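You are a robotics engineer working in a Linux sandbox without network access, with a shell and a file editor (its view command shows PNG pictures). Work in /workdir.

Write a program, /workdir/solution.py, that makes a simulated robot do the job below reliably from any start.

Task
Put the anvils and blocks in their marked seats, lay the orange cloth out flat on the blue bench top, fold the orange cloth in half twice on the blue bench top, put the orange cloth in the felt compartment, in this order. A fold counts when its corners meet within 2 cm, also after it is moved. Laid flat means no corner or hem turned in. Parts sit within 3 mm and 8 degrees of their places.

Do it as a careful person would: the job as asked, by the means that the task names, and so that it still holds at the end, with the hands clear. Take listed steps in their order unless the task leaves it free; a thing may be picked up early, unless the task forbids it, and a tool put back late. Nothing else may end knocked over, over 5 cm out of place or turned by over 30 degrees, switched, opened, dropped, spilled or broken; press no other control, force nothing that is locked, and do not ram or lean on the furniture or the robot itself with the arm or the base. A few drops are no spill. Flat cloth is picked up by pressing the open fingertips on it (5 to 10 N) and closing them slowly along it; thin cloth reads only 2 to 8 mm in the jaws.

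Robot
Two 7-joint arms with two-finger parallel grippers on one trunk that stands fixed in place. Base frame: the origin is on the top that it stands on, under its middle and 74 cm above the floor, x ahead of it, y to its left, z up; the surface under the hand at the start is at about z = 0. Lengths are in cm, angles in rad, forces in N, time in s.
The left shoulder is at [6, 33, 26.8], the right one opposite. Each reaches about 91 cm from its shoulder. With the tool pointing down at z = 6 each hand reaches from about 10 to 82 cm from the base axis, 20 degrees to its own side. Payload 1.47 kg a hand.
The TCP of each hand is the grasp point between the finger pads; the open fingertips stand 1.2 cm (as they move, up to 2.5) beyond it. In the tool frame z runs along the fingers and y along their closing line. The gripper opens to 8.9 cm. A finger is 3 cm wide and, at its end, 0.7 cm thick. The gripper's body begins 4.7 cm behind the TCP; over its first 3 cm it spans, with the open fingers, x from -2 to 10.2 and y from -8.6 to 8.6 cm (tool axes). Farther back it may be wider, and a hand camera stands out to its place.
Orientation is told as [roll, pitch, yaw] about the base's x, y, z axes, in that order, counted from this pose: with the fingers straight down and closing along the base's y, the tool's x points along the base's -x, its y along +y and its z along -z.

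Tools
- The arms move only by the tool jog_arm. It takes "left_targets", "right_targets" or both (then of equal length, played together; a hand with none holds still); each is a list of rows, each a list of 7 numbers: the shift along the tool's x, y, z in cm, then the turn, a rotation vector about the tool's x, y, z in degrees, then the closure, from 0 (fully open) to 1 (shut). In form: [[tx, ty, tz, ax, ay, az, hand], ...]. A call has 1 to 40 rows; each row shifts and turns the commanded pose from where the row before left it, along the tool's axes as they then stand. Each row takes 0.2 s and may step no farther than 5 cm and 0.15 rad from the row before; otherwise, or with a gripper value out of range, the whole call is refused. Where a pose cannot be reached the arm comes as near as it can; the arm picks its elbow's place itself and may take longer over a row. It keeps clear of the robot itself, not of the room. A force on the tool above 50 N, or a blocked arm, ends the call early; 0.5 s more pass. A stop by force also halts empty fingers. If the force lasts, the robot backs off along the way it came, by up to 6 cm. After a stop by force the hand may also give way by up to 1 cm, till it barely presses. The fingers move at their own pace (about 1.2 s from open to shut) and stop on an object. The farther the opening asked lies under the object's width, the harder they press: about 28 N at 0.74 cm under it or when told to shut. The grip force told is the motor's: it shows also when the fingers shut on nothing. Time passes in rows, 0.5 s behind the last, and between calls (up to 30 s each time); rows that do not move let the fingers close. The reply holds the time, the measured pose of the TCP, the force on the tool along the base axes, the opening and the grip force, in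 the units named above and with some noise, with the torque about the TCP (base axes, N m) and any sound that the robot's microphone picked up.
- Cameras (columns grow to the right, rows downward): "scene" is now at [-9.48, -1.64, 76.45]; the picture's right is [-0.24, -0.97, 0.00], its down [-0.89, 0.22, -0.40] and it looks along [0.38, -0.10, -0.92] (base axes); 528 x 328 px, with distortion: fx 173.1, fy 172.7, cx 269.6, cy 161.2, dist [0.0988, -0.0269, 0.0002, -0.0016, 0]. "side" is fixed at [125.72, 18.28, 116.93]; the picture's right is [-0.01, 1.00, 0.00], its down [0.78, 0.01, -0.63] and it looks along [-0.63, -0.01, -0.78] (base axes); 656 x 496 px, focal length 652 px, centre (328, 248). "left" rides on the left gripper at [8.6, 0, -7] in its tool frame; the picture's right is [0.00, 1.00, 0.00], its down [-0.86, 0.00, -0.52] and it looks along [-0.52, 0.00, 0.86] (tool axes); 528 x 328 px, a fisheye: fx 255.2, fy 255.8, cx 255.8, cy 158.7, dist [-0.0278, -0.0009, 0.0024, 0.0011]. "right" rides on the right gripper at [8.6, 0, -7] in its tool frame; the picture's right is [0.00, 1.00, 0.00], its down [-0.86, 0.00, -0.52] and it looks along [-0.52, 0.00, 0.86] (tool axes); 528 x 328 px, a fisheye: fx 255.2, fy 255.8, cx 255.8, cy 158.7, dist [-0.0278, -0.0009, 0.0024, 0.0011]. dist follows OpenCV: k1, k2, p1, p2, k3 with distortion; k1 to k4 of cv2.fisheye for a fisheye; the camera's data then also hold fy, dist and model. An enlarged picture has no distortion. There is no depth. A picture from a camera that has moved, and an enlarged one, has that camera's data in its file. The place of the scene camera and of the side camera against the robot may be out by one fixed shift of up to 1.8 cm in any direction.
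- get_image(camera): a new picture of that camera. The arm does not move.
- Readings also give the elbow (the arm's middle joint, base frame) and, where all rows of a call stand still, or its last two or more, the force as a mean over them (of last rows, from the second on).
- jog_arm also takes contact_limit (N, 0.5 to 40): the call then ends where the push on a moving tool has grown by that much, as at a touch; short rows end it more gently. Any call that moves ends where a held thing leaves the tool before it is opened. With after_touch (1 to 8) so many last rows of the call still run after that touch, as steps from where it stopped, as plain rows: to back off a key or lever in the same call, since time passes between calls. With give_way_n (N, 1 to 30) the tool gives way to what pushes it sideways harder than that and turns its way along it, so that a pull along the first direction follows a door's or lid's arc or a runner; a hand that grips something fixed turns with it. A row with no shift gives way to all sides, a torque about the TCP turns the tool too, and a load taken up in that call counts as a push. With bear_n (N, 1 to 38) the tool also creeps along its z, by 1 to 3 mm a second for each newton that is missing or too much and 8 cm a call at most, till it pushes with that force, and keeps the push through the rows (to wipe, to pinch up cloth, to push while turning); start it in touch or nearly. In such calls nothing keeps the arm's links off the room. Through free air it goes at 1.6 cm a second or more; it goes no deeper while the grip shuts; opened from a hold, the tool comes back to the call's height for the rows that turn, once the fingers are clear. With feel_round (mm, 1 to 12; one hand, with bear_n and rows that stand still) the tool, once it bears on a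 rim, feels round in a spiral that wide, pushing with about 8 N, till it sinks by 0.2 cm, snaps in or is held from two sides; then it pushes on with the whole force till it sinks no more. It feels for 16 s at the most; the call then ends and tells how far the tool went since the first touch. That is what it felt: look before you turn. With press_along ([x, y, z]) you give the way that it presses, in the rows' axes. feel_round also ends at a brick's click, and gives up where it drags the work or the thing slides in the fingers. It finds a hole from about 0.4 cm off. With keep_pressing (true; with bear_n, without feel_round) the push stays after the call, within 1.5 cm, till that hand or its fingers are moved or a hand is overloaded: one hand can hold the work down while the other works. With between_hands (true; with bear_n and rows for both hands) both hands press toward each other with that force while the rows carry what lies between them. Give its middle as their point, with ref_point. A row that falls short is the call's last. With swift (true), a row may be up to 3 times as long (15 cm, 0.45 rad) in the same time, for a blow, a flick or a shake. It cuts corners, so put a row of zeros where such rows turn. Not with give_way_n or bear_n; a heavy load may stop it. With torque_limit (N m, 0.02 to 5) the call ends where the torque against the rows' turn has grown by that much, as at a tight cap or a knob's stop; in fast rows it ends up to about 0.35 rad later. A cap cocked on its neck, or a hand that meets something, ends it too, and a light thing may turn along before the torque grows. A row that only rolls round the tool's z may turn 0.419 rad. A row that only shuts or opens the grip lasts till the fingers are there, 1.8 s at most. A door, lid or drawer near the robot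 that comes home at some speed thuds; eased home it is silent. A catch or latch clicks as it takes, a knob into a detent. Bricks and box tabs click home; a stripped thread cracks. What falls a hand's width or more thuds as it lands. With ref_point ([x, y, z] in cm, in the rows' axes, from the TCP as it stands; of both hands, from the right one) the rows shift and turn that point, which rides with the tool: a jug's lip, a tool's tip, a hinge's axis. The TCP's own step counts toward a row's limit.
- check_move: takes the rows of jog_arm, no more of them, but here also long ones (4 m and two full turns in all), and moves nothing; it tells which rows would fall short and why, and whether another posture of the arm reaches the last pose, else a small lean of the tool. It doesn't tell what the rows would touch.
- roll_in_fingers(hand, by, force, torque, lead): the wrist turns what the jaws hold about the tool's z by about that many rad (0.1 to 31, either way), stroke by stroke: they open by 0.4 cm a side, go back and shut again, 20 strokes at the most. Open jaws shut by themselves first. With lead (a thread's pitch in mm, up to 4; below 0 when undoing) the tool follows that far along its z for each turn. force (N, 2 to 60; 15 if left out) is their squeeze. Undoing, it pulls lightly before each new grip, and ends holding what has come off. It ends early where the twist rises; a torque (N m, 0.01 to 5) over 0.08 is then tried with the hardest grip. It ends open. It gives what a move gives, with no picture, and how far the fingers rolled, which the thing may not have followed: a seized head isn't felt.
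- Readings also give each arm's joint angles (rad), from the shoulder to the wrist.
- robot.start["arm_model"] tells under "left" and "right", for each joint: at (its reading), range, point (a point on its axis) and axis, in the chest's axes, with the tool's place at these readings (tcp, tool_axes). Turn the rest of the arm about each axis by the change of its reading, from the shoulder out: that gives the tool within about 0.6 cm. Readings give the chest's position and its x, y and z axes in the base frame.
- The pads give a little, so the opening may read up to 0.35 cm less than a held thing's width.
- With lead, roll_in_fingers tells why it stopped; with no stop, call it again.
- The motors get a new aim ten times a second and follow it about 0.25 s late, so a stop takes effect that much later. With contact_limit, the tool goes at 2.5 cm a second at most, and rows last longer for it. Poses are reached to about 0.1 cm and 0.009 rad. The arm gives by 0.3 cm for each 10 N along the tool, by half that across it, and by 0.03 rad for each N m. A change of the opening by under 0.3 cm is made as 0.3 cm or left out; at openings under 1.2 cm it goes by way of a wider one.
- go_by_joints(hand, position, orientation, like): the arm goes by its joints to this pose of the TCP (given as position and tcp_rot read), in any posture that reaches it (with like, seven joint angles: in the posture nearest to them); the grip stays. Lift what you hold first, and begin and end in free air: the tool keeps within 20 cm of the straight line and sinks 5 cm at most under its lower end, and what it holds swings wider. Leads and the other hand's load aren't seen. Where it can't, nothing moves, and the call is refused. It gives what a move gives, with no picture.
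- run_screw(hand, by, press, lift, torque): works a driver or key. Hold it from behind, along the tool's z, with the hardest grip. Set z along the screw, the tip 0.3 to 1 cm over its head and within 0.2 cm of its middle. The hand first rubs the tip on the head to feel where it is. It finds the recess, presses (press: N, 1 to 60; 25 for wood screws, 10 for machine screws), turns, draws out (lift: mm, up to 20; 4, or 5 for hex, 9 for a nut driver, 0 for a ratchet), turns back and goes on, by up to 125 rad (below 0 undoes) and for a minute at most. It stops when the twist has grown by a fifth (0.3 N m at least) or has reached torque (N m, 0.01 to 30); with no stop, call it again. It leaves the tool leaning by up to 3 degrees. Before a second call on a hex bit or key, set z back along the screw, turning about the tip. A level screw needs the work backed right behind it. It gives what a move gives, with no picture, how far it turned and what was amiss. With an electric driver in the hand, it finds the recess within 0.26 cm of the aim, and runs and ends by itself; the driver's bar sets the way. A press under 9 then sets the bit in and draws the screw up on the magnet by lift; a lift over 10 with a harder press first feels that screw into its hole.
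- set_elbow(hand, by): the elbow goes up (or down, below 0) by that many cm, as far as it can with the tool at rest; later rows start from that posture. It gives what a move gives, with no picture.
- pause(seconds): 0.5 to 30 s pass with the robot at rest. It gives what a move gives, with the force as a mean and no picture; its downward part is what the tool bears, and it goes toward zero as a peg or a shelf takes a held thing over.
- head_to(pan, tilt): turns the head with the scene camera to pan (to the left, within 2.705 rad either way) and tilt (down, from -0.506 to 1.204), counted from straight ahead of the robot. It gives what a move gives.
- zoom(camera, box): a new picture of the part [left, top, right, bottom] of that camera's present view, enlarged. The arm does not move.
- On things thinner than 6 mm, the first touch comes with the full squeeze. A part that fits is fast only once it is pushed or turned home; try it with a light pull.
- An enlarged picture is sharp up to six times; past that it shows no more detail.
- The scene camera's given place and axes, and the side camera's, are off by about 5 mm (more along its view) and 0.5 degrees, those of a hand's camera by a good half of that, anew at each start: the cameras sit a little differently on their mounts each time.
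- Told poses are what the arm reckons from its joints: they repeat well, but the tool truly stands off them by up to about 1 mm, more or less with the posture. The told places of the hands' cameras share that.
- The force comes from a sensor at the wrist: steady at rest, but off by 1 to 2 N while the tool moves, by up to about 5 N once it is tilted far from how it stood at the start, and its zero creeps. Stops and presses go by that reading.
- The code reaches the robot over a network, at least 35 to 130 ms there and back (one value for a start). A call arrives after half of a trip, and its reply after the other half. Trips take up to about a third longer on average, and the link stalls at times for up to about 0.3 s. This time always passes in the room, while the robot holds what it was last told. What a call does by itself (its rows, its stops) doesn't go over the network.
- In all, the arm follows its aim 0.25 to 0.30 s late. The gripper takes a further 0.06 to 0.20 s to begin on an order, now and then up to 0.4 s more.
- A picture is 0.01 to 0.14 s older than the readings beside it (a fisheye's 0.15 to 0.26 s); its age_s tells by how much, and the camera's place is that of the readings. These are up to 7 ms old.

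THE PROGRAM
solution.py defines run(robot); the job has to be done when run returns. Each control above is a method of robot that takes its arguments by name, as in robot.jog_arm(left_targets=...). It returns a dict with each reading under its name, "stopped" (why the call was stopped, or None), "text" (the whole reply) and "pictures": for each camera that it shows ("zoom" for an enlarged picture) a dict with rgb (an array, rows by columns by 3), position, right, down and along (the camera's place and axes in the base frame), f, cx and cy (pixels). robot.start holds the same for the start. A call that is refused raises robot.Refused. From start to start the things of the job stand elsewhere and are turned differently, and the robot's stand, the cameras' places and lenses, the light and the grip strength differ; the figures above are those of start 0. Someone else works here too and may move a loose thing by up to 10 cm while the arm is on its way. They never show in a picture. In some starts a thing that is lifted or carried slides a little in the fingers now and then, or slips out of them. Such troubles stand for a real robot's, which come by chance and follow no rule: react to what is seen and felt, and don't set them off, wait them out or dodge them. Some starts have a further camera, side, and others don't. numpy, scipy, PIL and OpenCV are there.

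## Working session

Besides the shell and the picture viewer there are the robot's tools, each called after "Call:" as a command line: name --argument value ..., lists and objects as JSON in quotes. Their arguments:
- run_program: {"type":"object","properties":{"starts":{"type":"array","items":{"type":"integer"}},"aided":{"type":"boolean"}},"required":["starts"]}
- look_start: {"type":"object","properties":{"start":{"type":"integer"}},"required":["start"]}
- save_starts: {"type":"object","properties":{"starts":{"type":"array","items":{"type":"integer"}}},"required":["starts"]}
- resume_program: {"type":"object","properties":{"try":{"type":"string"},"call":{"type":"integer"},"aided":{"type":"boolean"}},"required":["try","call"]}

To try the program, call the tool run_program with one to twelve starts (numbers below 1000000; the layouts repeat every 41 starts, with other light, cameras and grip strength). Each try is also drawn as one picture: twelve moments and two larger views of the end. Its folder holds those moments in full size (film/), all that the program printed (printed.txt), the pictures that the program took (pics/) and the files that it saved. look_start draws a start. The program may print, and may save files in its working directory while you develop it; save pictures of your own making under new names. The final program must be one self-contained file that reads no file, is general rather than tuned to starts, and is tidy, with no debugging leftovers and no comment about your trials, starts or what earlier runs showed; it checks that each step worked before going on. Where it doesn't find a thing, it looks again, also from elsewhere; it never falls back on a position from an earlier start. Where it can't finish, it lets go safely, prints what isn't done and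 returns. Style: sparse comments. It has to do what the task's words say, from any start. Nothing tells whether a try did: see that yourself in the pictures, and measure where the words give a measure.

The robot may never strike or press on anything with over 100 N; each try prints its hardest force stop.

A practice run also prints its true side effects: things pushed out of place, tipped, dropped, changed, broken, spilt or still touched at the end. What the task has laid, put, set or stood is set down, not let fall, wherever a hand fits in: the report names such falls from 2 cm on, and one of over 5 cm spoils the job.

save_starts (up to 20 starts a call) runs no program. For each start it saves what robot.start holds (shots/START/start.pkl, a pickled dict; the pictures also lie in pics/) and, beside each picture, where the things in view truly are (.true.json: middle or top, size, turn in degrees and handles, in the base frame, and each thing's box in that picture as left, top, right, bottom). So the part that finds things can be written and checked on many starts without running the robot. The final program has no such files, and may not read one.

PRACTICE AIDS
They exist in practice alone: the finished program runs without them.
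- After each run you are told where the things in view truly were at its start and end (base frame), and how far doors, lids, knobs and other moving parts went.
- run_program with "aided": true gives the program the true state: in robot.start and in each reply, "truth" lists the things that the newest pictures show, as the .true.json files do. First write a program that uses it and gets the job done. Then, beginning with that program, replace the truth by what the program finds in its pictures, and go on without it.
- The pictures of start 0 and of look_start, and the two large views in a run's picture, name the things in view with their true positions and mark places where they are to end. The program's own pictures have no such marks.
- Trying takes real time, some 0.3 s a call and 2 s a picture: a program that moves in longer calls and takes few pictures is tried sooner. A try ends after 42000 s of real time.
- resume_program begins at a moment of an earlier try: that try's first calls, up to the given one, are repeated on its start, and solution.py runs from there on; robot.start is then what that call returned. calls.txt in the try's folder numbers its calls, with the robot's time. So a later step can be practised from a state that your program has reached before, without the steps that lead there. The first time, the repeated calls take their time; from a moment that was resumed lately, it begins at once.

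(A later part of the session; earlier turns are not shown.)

```bash
cd /workdir; cat src/fold.py src/main.py
```

```text
OVERHANG, BITE, CARRY_PITCH = 2.6, 2.0, 0.65
TRAIN = 24.1
WIDEST_SPREAD = {2: 1.3, 4: 1.87}
# The lower pad lifts a drooping hem along its arc, or it would fold it under: way outward, height and opening.
SCOOP = [(0.5, -2.2, 4.6), (1.0, -1.6, 4.0), (1.25, -0.9, 3.4), (1.35, -0.3, 2.8), (1.35, 0.1, 2.4),
         *[(1.35, 0.2, width) for width in (2.4, 1.6, 0.8, 0, 0, 0)]]


class Layers:
    """Stacked corners seen from in front, redrawn from above with the hems along the picture's axes."""

    CELL = 0.04

    def __init__(self, view, place, inward):
        self.view, self.place, self.inward, self.grid = view, place, inward, pixel_grid([220, 220])
        self.places = self.at(self.grid)
        red, _, blue = np.moveaxis(sample(blur(view.rgb, 0.9), view.project(self.places)), -1, 0)
        tone = np.log(red + 40) - 0.3 * np.log(blue + 40)
        self.slope = np.dstack([cv2.Scharr(tone, -1, *d) / 32 for d in ((1, 0), (0, 1))])
        self.cloth = red - blue > 0.3 * np.percentile(red - blue, 90)

    def at(self, cells):
        return self.place + 0.3 * UP + (cells * self.CELL - 3.2) @ [level(heading(self.inward) + s * np.pi / 4) for s in (-1, 1)]

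    def across_sight(self, cells):
        """The layers' heights are unknown, so only what shows across the line of sight is measured."""
        return unit(self.at(cells) - self.view.pose.p) * norm(self.place - self.view.pose.p)

    def hem(self, along, across, *stretches):
        """How clearly a sharp edge, bright on its inner side, runs along each stretch of steps from every cell."""
        rise = np.float32(self.slope @ across)
        beside = np.max([sample(rise, self.grid + across * s) for s in (-2.5, 2.5)], 0).clip(0)
        edge = np.clip((rise - 1.5 * np.abs(self.slope @ along) - beside) / 0.025, 0, 1)
        edge = cv2.dilate(np.float32(edge), np.ones((2, 2)))
        return [np.mean([sample(edge, self.grid + along * s) for s in steps], 0) for steps in stretches]

    def corners(self, screens):
        """The cells where two hems meet, the clearest first; one far from that has to be clearer to count."""
        angles, legs = np.radians(np.arange(-30, 31, 7.5)), {}
        for order, angle in product((1, -1), angles):
            ahead, behind = self.hem(level(angle)[:2][::order], level(angle + np.pi / 2)[:2][::order], range(2, 9), range(-9, -3))
            legs[order, angle] = ahead - 0.3 * behind
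        wedges = [np.minimum(legs[1, a], legs[-1, b]) for a, b in product(angles, repeat=2) if -0.7 < a + b < 0.45]
        score = blur(np.max(wedges, 0), 1)
        peaks = (score == ndimage.maximum_filter(score, 13)) & (score > 0.55) & np.roll(self.cloth, (-4, -4), (0, 1))
        peaks &= in_sight(self.view, self.places, 12) & ~hidden(screens, self.view.pose.p, self.places, 0)
        peaks &= (self.places - self.place) @ self.inward > -3
        order = np.argsort(-score[peaks])
        cells, seen = self.grid[peaks][order], self.across_sight(self.grid[peaks][order])
        return cells[score[peaks][order] > 0.55 + 0.08 * (norm(seen - seen[:1]) - 2).clip(0)]

    def turned_in(self, cell):
        """The cell just inside a hem that crosses the diagonal behind a corner, as it does where the upper corner is tucked under."""
        ways = [level(angle)[:2] for angle in np.radians(np.arange(-15, 106, 7.5))]
        hems = np.max([self.hem(way[::-1] * [1, -1], way, range(-10, 11, 2))[0] for way in ways], 0)
        cells = cell + np.arange(15, 105)[:, None] * level(np.pi / 4)[:2]
        clear = sample(hems * in_sight(self.view, self.places, 12), cells) * (cells.max(1) < 208)
        return cells[[clear.argmax()]] + 5.3 if clear.max() > 0.5 else cells[:0]

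    def spread(self, count, screens):
        """How far apart the corners lie, or None if none shows."""
        cells = self.corners(screens)[:count]
        if not len(cells):
            return None
        if len(cells) == 1 and count == 2:
            cells = np.vstack([cells, self.turned_in(cells[0])])
        seen = self.across_sight(cells)
        return norm(seen[:, None] - seen).max()


def clasp_pose(tips, outward, pitch, width=0.0):
    """The right hand pitched over to take a hem between its jaws; tips is the end of the lower pad."""
    axes = tool_axes(heading(outward) - np.pi / 2, -outward * pitch)
    return tips_at(tips + axes[:, 1] * np.sign(axes[2, 1]) * width / 2, axes, width)


class Flip(Hold):
    """The end of the once folded cloth: the left hand pinches it beside the spine, the right clasps its open corner.

    The last entry of a station tells how far that end is turned over.
    """

    TURNED = 9.4

    def __init__(self, rig, corner, inset, gape, dip):
        super().__init__(rig, {"left": (corner([inset, BITE, 0]), corner.R[:, 0])}, [1], gape)
        self.hands, self.inset, self.dip, self.station[4] = list(HANDS), inset, dip, 0

    def widen(self, by):
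        super().widen(by)
        self.inset -= by

    def tools(self, station):
        tips, along, roll = station[:3], level(station[3]), np.pi * station[4] / self.TURNED
        lean = lean_to_reach(self.rig.shoulder["left"], tips) - along * 0.45 * np.sin(roll)
        apart, slant = self.inset - BITE - 0.3 - 0.6 * np.sin(roll), np.pi / 4 - roll / 2
        return {"left": tips_at(tips, tool_axes(station[3] - np.pi / 2 - roll, lean)),
                "right": tips_at(tips - along * apart,
                                 tool_axes(station[3] + np.pi - slant, level(station[3] + slant) * CARRY_PITCH))}

    def over(self, far, way):
        """Stations by how far the fingers are short of the far corner's hem, their height and the share of the turn."""
        return [np.array([*far([self.inset - 0.6, -short, z]), heading(far.R[:, 0]), self.TURNED * share])
                for short, z, share in way]


class Folding(Spreading):
    """Folds the spread cloth twice and lays it on the felt; if a fold does not hold, it spreads the cloth anew."""

    def side_pinch(self, outline, side, offset):
        """A pinch across one side of the outline, offset along it from its middle."""
        outward, middle = outline.facing(*side), outline.at(side).mean(0)
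        axes = np.array([np.cross(UP, outward), outward])
        hem = np.polyfit(*axes @ (outline.stretch(*side)[10:-10] - middle).T, 1)
        return middle + [offset, np.polyval(hem, offset) - GAPE - ON_HEM] @ axes, outward

    def turning_point(self, hold, hem, outward):
        return hold.at(hem - outward * (TRAIN - hold.depth), 12, outward)

    def first_holds(self, outline):
        outward, hem = -self.across, self.place(-1, -5)
        side = max(outline.sides, key=lambda side: outline.facing(*side) @ self.way(-80))
        half = min(outline.length(*side) + 0.4, CLOTH_SIDE) / 2 - FINGER_IN
        hold = Hold(self.rig, {h: self.side_pinch(outline, side, SIDE[h] * half) for h in HANDS}, (1, 1), GAPE)
        hold.neat, drop, turning_point = True, CLOTH_SIDE - hold.depth, self.turning_point(hold, hem, outward)
        yield self.over_brink(hold, outward, drop, [turning_point])
        hold.descent = [hold.at(hem - outward * 9, 12, outward), turning_point]
        yield hold.hang(hold.at(hem + outward * 9, drop + 3.2, outward))

    def free_corner(self, hand, guess, outward, sideways, bluntest):
        """Where a corner of the cloth's free end lies, or None if it is cut off or its layers have come apart."""
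        view, axes = self.rig.close_up(hand, guess, 7), np.array([outward, sideways])
        points = view.on_level(np.argwhere(cloth_mask(view, self.site))[::3, ::-1], 0.2)
        points = points[~hidden(self.obstacles + view.fingers, view.pose.p, points, 0.3)] - guess
        points = points[(np.abs(points) < 6).all(1)] @ axes.T
        if len(points) < 200:
            return None
        a, b = points.T
        aside = np.percentile(b[a > np.percentile(a, 99.9) - 3.5], 99.8)
        corner = np.array([np.percentile(a[b > aside - 3.5], 99.8), aside])
        cut = corner.sum() - np.percentile(a + b, 99.98)
        split = norm(points[(a + 0.4 * b).argmax()] - points[(0.4 * a + b).argmax()])
        debug("corner", dict(keep=1, view=view, case=self.site.case), hand, self.site.case.inv()(guess + corner @ axes), *corner, cut, split, cloth_truth(self))
        return guess + corner @ axes if cut < bluntest and split < 2.0 and norm(corner) < 4 else None

    def free_end(self, hold, bluntest):
        """The left and the right corner that lie before the hands, or None if they are not lying straight."""
        outward, corners = level(hold.station[3]), []
        for h in HANDS:
            sideways = np.cross(UP, outward) * hold.side * SIDE[h]
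            guess = at_height(hold.mouth(h, hold.station), 0) + outward * (TRAIN - hold.depth) + sideways * FINGER_IN
            corners.append(self.free_corner(h if h in hold.pinching else "left", guess, outward, sideways, bluntest))
            if corners[-1] is None:
                return None
        hem, axis = corners[0] - corners[1], unit(at_height(np.mean(corners, 0) - hold.station[:3], 0))
        debug("square", norm(hem) - hold.span - 2 * FINGER_IN, hem @ axis)
        return corners if abs(norm(hem) - hold.span - 2 * FINGER_IN) < 2 and abs(hem @ axis) < 1.7 else None

    def lay_back(self, hold, bluntest):
        """Hang the cloth up and lay its free half down; gives that half's corners."""
        self.trail, self.held = None, []
        for way_up in (hold.rise, hold.rise[-2:], hold.rise[-2:]):
            self.carry(hold, way_up)
            self.tighten(hold)
            self.carry(hold, hold.descent, 3, rest=3)
            corners = self.free_end(hold, bluntest)
            if corners:
                return corners
            debug("ACT", "re")
        self.follow(hold, glide([hold.station, hold.at(hold.station[:3] - 6 * level(hold.station[3]), 1.5)]))
        raise Trouble("the cloth's free end would not lie straight")

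    def bring_over(self, hold, hem, outward, ground):
        """Carry the held end forward until it is at hem, and pin it there."""
        short = hold.depth - 1.3
        self.carry(hold, [hold.at(hem - outward * (short + by), z, outward) for by, z in ((6.5, 10.5), (1.5, 4.5), (0, 2.1))], 2.2)
        self.trail, self.last_seen, hold.ground = outward, hem - outward * CLOTH_SIDE / 4, ground
        self.land(hold)

    def inspect(self, stacks, count):
        """Make sure that the corners meet; a hand's stack is its place, its diagonal and the sides to view it from."""
        rig, views = self.rig, {h: [] for h in stacks}
        for sights in zip(*(stack[2] for stack in stacks.values())):
            goals = {h: camera_pose(stacks[h][0], 18, heading(self.way(sight)), slant) for h, (sight, slant) in zip(stacks, sights)}
            rig.move({h: rig.route(h, goal, 8) for h, goal in goals.items()}, FULL_OPEN, step=4.8, swing=0.14, rest=2)
            for h, (place, diagonal, _) in stacks.items():
                views[h].append(rig.close_up(h, place + self.way(diagonal), 4.5))
        for h, (place, diagonal, _) in stacks.items():
            spreads = [Layers(view, place, self.way(diagonal)).spread(count, self.obstacles) for view in views[h]]
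            debug("front", dict(keep=1, view=views[h][0], views=views[h], case=self.site.case, corner=place, inward=self.way(diagonal)), h, "SPREAD", [s and round(float(s), 2) for s in spreads], fold_error(15 if count > 2 else 31), cloth_truth(self))
            if max((spread for spread in spreads if spread is not None), default=np.inf) > WIDEST_SPREAD[count]:
                raise Trouble("the cloth's corners do not meet")

    def checked(self, outline, length, least=0.935):
        debug("FOLDED", fold_error(length))
        if not (outline.is_rectangle(length, CLOTH_SIDE / 2, 2.2) and least < outline.share * 2 * CLOTH_SIDE / length < 1.11):
            raise Trouble("the cloth's layers do not lie evenly")
        return outline

    def first_fold(self, hold):
        """Hang the cloth up by one hem, lay its free half down backward and bring the hem forward onto it."""
        debug("ACT", "f1")
        self.pinch(hold, 0.8)
        left, right = self.lay_back(hold, 1.4)
        line, hem = unit(left - right), (left + right) / 2
        self.bring_over(hold, hem + line * (0.05 + 0.4 * (hold.station[:3] - hem) @ line), np.cross(line, UP), 0)
        self.unpinch(hold, hold.gape + 0.2)
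        self.inspect({"left": (left, 135, [(135, 0.75), (105, 0.75)]), "right": (right, 45, [(45, 0.75), (75, 0.75)])}, 2)
        return self.checked(self.look(20, 0.3), CLOTH_SIDE)

    def slide(self, spot, layers, facing, shift, spin=0.0, lift=True):
        """Press the open fingertips on the folded cloth and move it over the bench as one piece."""
        rig = self.rig
        self.press_on(Hold(rig, {"left": (at_height(spot, (layers + 1) * LAYER / 2), facing)}, [-1], 7.0, sweep=0), 7.0)
        start, shares = rig.pose("left"), np.linspace(0, 1, int(max(norm(shift) / 1.5, abs(spin) / 0.13)) + 5)
        rig.move({"left": [Pose(start.p + at_height(shift * s, -0.15), turn(UP * spin * s) @ start.R) for s in shares]},
                 swing=0.149, rest=1)
        debug("slid", rig.force("left"))
        if lift:
            rig.stroke({"left": np.outer([0.5, 1.5, 4], UP)}, [7.0] * 3)

    def corner_of(self, outline, way):
        """The corner from which one side runs about along way and the other to the left of that, and the first side's length."""
        end, edge = (max(outline.sides, key=lambda side: outline.facing(*side) @ -w) for w in (way, np.cross(UP, way)))
        way = -unit(np.cross(outline.facing(*edge), UP) * outline.length(*edge) + outline.facing(*end) * outline.length(*end))
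        corner = Pose(outline.at(end[1]), turn(UP * heading(way)))
        points = corner.inv()(outline.points)
        least = points[norm(points) < 3.5].min(0)
        return Pose(corner(least), corner.R), points[points[:, 1] < 5, 0].max() - least[0]

    def line_up(self, outline, layers, way, press):
        """Slide the folded cloth until its open corner lies at the bench's edge; gives that corner and the cloth's width."""
        length, spot, facing = 2 * CLOTH_SIDE / layers, -9, self.way(8)
        for _ in range(4):
            corner, width = self.corner_of(outline, way)
            goal = Pose(self.place(spot, self.brink + 1.2), turn(UP * heading(facing)))
            spin = wrap(heading(facing) - heading(corner.R[:, 0]))
            if abs(spin) < 0.09 and norm(goal.p - corner.p) < 2.2:
                return corner, width
            self.slide(corner(press), layers, self.way(175 - np.degrees(max(spin, 0))), goal(press) - corner(press), spin)
            self.last_seen, way = (goal @ corner.inv())(outline.middle), level(heading(facing) - 0.3 * spin)
            outline = self.checked(self.look(8 + 0.4 * length), length)
            self.brink = self.find_brink(outline.view, spot)
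        raise Trouble("the cloth would not slide to the bench's edge")

    def clasp(self, outline, layers, way, press):
        """Slide the open corner off the bench's edge into the right hand's waiting jaws, which take it along its diagonal."""
        rig, length = self.rig, 2 * CLOTH_SIDE / layers
        for thinnest in (layers / 2 + 0.4, 1.4, 1.4):
            corner, width = self.line_up(outline, layers, way, press)
            inward, back, tips = corner.R[:, 1], -corner.R @ level(np.pi / 4), corner([OVERHANG, OVERHANG, 0])
            to_go = (self.place(0, self.brink - 0.7) - tips - 1.55 * np.cross(back, UP)) @ self.across
            shift = inward * to_go / (inward @ self.across)
            debug("edge", self.brink, self.site.case.inv()(corner.p), np.degrees(heading(corner.R[:, 0]) - heading(self.along)), width, norm(shift))
            waiting = clasp_pose(tips + shift - 2.5 * UP, back, 1.3, 4.6)
            beside = waiting.shifted(-2.5 * self.across)
            if not (rig.move({"right": rig.route("right", beside.shifted(9 * UP), 14) + [beside.shifted(4.5 * UP)]}, 4.6, rest=1)
                    and rig.move({"right": [beside, waiting]}, step=0.5, contact_limit=12, rest=2)):
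                raise Trouble("the right hand did not get to the bench's edge")
            debug("waiting", rig.force("right"), rig.state["right_joint angles"], rig.pose("right").p - waiting.p)
            fingers = inward if layers == 2 else self.way(170)
            self.slide(corner(press), layers, fingers, shift, lift=False)
            debug("hand", dict(keep=1, view=rig.close_up("right", tips + shift, 5), case=self.site.case), cloth_truth(self))
            scoop = [clasp_pose(tips + shift + back * by + UP * z, back, 1.3, w).p - waiting.p for by, z, w in SCOOP]
            rig.stroke({"right": scoop}, [w for *_, w in SCOOP])
            debug("clasped", rig.width("right"), rig.force("right"))
            debug("hand", dict(keep=1, view=rig.close_up("right", tips + shift, 4), case=self.site.case), cloth_truth(self))
            if thinnest < rig.width("right") / LAYER < 2.3 * layers:
                return corner.shifted(shift), width
            rig.move({"right": waiting}, 4.6, rest=4)
            rig.stroke({"left": [*np.linspace(0, -shift, 7), *(np.outer([0.5, 1.5, 4], UP) - shift)]}, [7.0] * 10)
            outline, way = self.checked(self.look(8 + 0.4 * length), length), corner.R[:, 0]
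        raise Trouble("the right hand did not catch the cloth's corner")

    def unclasp(self, outward):
        way = (0, 0.3), (0, 0.6), (0, 0.7), (0.5, 0.7), (1.5, 0.8), (2.5, 1.1), (3.3, 1.8), (3.8, 3), (3.9, 6)
        self.rig.stroke({"right": [outward * by + UP * z for by, z in way]}, [2.0] * len(way))

    def take_end(self, outline):
        """Turn the strip to lie across the bench and take hold of its end; gives the hold and the far open corner."""
        rig = self.rig
        corner, width = self.clasp(outline, 2, self.across, [8.5, 14.5, 0])
        inward = corner.R @ level(np.pi / 4)
        rig.move({"right": clasp_pose(corner([BITE + 0.45, BITE + 0.45, 1.4]), -inward, CARRY_PITCH)})
        rig.stroke(dict.fromkeys(HANDS, np.outer(np.linspace(0, 10.5, 12), inward)), dict(left=[7.0] * 12, right=[0] * 12))
        rig.stroke({"left": np.outer([0.5, 1.5, 4], UP)}, [7.0] * 3)
        corner, along, forward = corner.shifted(10.5 * inward), corner.R[:, 0], corner.R[:, 1]
        debug("peek", self, corner([8, 15, 0]), self.site.case.inv()(corner.p))
        self.last_seen = corner([8, 15, 0])
        for inset, gape, dip in ((2.9, 3.3, 0.2), (3.2, 3.6, 0.25), (2.8, 3.1, 0.12), (4.4, 3.8, 0), (5.0, 4.1, 0)):
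            above = Flip(rig, corner, width - inset, gape, dip).jaws("left", 7).shifted(9 * UP)
            rig.move({"left": rig.route("left", above, 9)}, 7, step=4.8, swing=0.14, rest=3)
            spine = self.free_corner("left", corner([width, 0, 0]), -forward, along, 2.2)
            corner = corner if spine is None else Pose(spine - width * along, corner.R)
            hold = Flip(rig, corner, width - inset, gape, dip)
            try:
                self.pinch(hold, 0.9)
                debug("hand", dict(keep=1, view=rig.close_up("left", hold.station[:3], 5)))
                return hold, corner.shifted(CLOTH_SIDE * forward)
            except Trouble as trouble:
                print(trouble)
                debug("hand", dict(keep=1, view=rig.close_up("left", hold.station[:3], 5)))
        raise Trouble("the left hand did not catch the first fold")

    def stroke_out(self, hold):
        """While the right hand pins the turned end, the left lets go and strokes it flat toward the spine."""
        rig, along = self.rig, level(hold.station[3])
        tool, mouth = rig.pose("left"), at_height(hold.station[:3], 0)
        way = [(0, 1.0, 0), (0, 0.8, 1.2), (-0.2, 0.8, 2.2), (-0.4, 0.8, 3), (-0.5, 0.6, 3), (-0.5, 0.4, 3), (-0.5, 0.2, 3),
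               *[(by, 0.2, 3) for by in (-0.5, *np.linspace(-0.5, 2.6, 8), 2.6)]]
        left = [tips_at(mouth + along * (by + w / 2) + UP * z, tool_axes(tool_yaw(tool.R)), w).p - tool.p for by, z, w in way]
        rig.stroke(dict(left=left, right=np.outer(np.minimum(np.arange(len(way)) / 5, 1), -0.88 * UP)),
                   dict(left=[w for *_, w in way], right=[0] * len(way)))

    def second_fold(self, outline):
        """Turn one end over onto the other like a page, aiming anew at the far corner on the way."""
        debug("ACT", "f2")
        rig, (hold, far) = self.rig, self.take_end(outline)
        along, forward = far.R[:, 0], far.R[:, 1]
        for hand, way in (("left", [(29, 2.5, 0.06), (26.4, 6.5, 0.25), (21.2, 12, 0.4), (16, 13.5, 0.5)]),
                          ("right", [(10.5, 11, 0.66), (6.8, 8, 0.8)]), ("right", [(3.6, 5, 0.92)])):
            self.carry(hold, hold.over(far, way), 1.5, rest=2)
            seen = self.free_corner(hand, far([2 * (hand == "left"), 0, 0]), forward, -along, 2.2)
            far = far if seen is None else Pose(seen, far.R)
        self.carry(hold, hold.over(far, [(1.5, 3.4, 1), (1.15, 1.4, 1)]), 1.5, rest=2)
        debug("hand", dict(keep=1, view=rig.close_up("left", hold.station[:3], 7)))
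        self.stroke_out(hold)
        debug("peek", self, far([8, -8, 0]), rig.force("left"), rig.force("right"))
        rig.stroke({"right": [0.3 * UP, 0.65 * UP]}, [0, 0])
        self.unclasp(unit(forward - along))
        debug("joints", rig.state["right_joint angles"], self.site.case.inv()(rig.state["right_elbow"]), rig.state["left_joint angles"])
        rig.stroke({"left": np.outer([0.5, 2, 5], UP)}, [3] * 3)
        debug("peek", self, far([8, -8, 0]))
        self.last_seen = far([8, -8, 0])
        self.pat("right", far.p + self.way(-35) + 4 * LAYER * UP, -self.way(-35), 2.5)
        self.inspect({"right": (far.p, -35, [(-15, 0.75), (-40, 0.95), (-65, 0.75), (-40, 0.4)])}, 4)
        return self.checked(self.look(14, 0.3), CLOTH_SIDE / 2)

    def dangles(self):
        """Whether a corner that the jaws have missed trails on the felt before the hanging packet."""
        spots = self.site.case(FELT + (pixel_grid([15, 15]) * 0.5 - [1, 4]) @ np.eye(2, 3))
        view = self.rig.close_up("left", self.site.case(FELT), 12)
        share = sample(np.float32(cloth_mask(view, self.site)), view.project(spots)).mean()
        debug("dangle", dict(keep=1, view=view, case=self.site.case), float(share), cloth_truth(self))
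        return share > 0.06

    def stow(self, outline):
        """Take the packet by its four corners, so that they stay together, and lay it on the felt."""
        debug("ACT", "st")
        rig, felt, outward = self.rig, self.site.case(FELT), self.way(-45)
        frame, _ = self.clasp(outline, 4, -self.across, [7.9, 8.5, 0])
        corner, back, drop = frame.p, -frame.R @ level(np.pi / 4), 18
        rig.stroke({"left": np.outer([0.5, 1.5, 4], UP)}, [7.0] * 3)
        rig.move({"left": rig.route("left", camera_pose(felt, 52, heading(self.way(205)), 0.85))})
        up = [clasp_pose(corner - back * by + UP * z, back, pitch) for by, z, pitch in ((5, 5, 1.0), (10, 14, 0.6))]
        up.append(clasp_pose(self.place(-9, -13) + UP * (drop + 9), self.way(255), 0.45))
        over = [clasp_pose(felt + outward * by + UP * (drop + z), outward, 0.45) for by, z in ((-4, 7), (-10, 4), (-10.5, 1.5))]
        down = [clasp_pose(felt + outward * by + UP * z, outward, pitch)
                for by, z, pitch in ((-6, drop - 1.6, 0.45), (2, 9, 0.5), (5.7, 4.6, 0.6), (7, 3, 0.6))]
        self.trail, missed = None, False
        for way, step, rest in ((up, 2.5, 0), (over, 2, 3), (down, 1.5, 1)):
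            arrived = rig.move({"right": way}, step=step, rest=rest)
            self.last_seen = rig.pose("right").p
            debug("peek", self, rig.pose("right").p, rig.width("right"), rig.force("right"))
            if not (arrived and self.holds("right")):
                if self.holds("right") and self.last_seen[2] > 9:
                    on_bench = clasp_pose(self.place(-8, -5) + 2 * UP, back, 0.45)
                    rig.move({"right": rig.route("right", on_bench, self.last_seen[2])}, step=2.5)
                raise Trouble("the cloth did not get to the felt")
            missed |= way is over and self.dangles()
        way = *[(-0.8, 0.6)] * 4, (0.2, 0.6), (1.2, 0.8), (2.2, 1.4), (2.7, 2.6), (2.7, 4.6)
        rig.stroke({"right": [(outward * by + UP * z) * min(k + 1, 2) / 2 for k, (by, z) in enumerate(way)]}, [1] + [2] * 8)
        debug("peek", self, felt + 8 * outward)
        if missed:
            raise Trouble("one of the cloth's corners was not in the jaws")
        self.inspect({"right": (felt + 10.5 * outward, 135, [(135, 0.75), (105, 0.65), (135, 0.35), (165, 0.7)])}, 4)
        self.last_seen = felt
        outline = self.checked(self.look(14, FELT[2] + 0.3), CLOTH_SIDE / 2, 0.9)
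        debug("STOWED", np.abs(self.site.case.inv()(outline.points) - FELT).max(0), fold_error(15))
        if np.any(np.abs(self.site.case.inv()(outline.points) - FELT)[:, :2] > FELT_HALF + 0.3):
            raise Trouble("the cloth is not inside the felt compartment")

    def run(self):
        while True:
            self.steps_done = 0
            hold = self.spread(lambda outline: self.first_feasible(self.first_holds(outline)))
            try:
                self.steps_done = 1
                packet = self.second_fold(self.first_fold(hold))
                self.steps_done = 2
                return self.stow(packet)
            except (Trouble, self.rig.robot.Refused) as trouble:
                self.recover(trouble)


CLOTH_STEPS = ["laying the cloth out flat", "folding it twice", "putting it in the felt compartment"]


def stand_clear(rig):
    """Set down whatever is still held, open the hands and park them."""
    for hand in HANDS:
        try:
            if rig.state[hand + "_finger_force"] > 5:
                tool = rig.pose(hand)
                rig.move({hand: Pose(at_height(tool.p, min(tool.p[2], 4)), tool.R)}, step=0.5, contact_limit=5)
                rig.grip(hand, rig.width(hand) + 1.5, rows=4, rest=2)
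            rig.park(hand)
        except (Trouble, rig.robot.Refused) as trouble:
            print(trouble)


def run(robot):
    rig, folding, undone = Rig(robot), None, ["seating the anvils and blocks"] + CLOTH_STEPS
    debug("begin", rig)
    try:
        site = Site(rig)
        Seating(site).run()
        undone = CLOTH_STEPS
        folding = Folding(site)
        folding.run()
        print("The parts are seated and the folded cloth is in the felt compartment.")
    except Exception as trouble:
        debug("CRASH", traceback.format_exc()[-900:])
        print(f"Stopped: {trouble}. Not done: {', '.join(undone[folding.steps_done if folding else 0:])}.")
    stand_clear(rig)
    debug("ACT", "DONE", fold_error(15))
```

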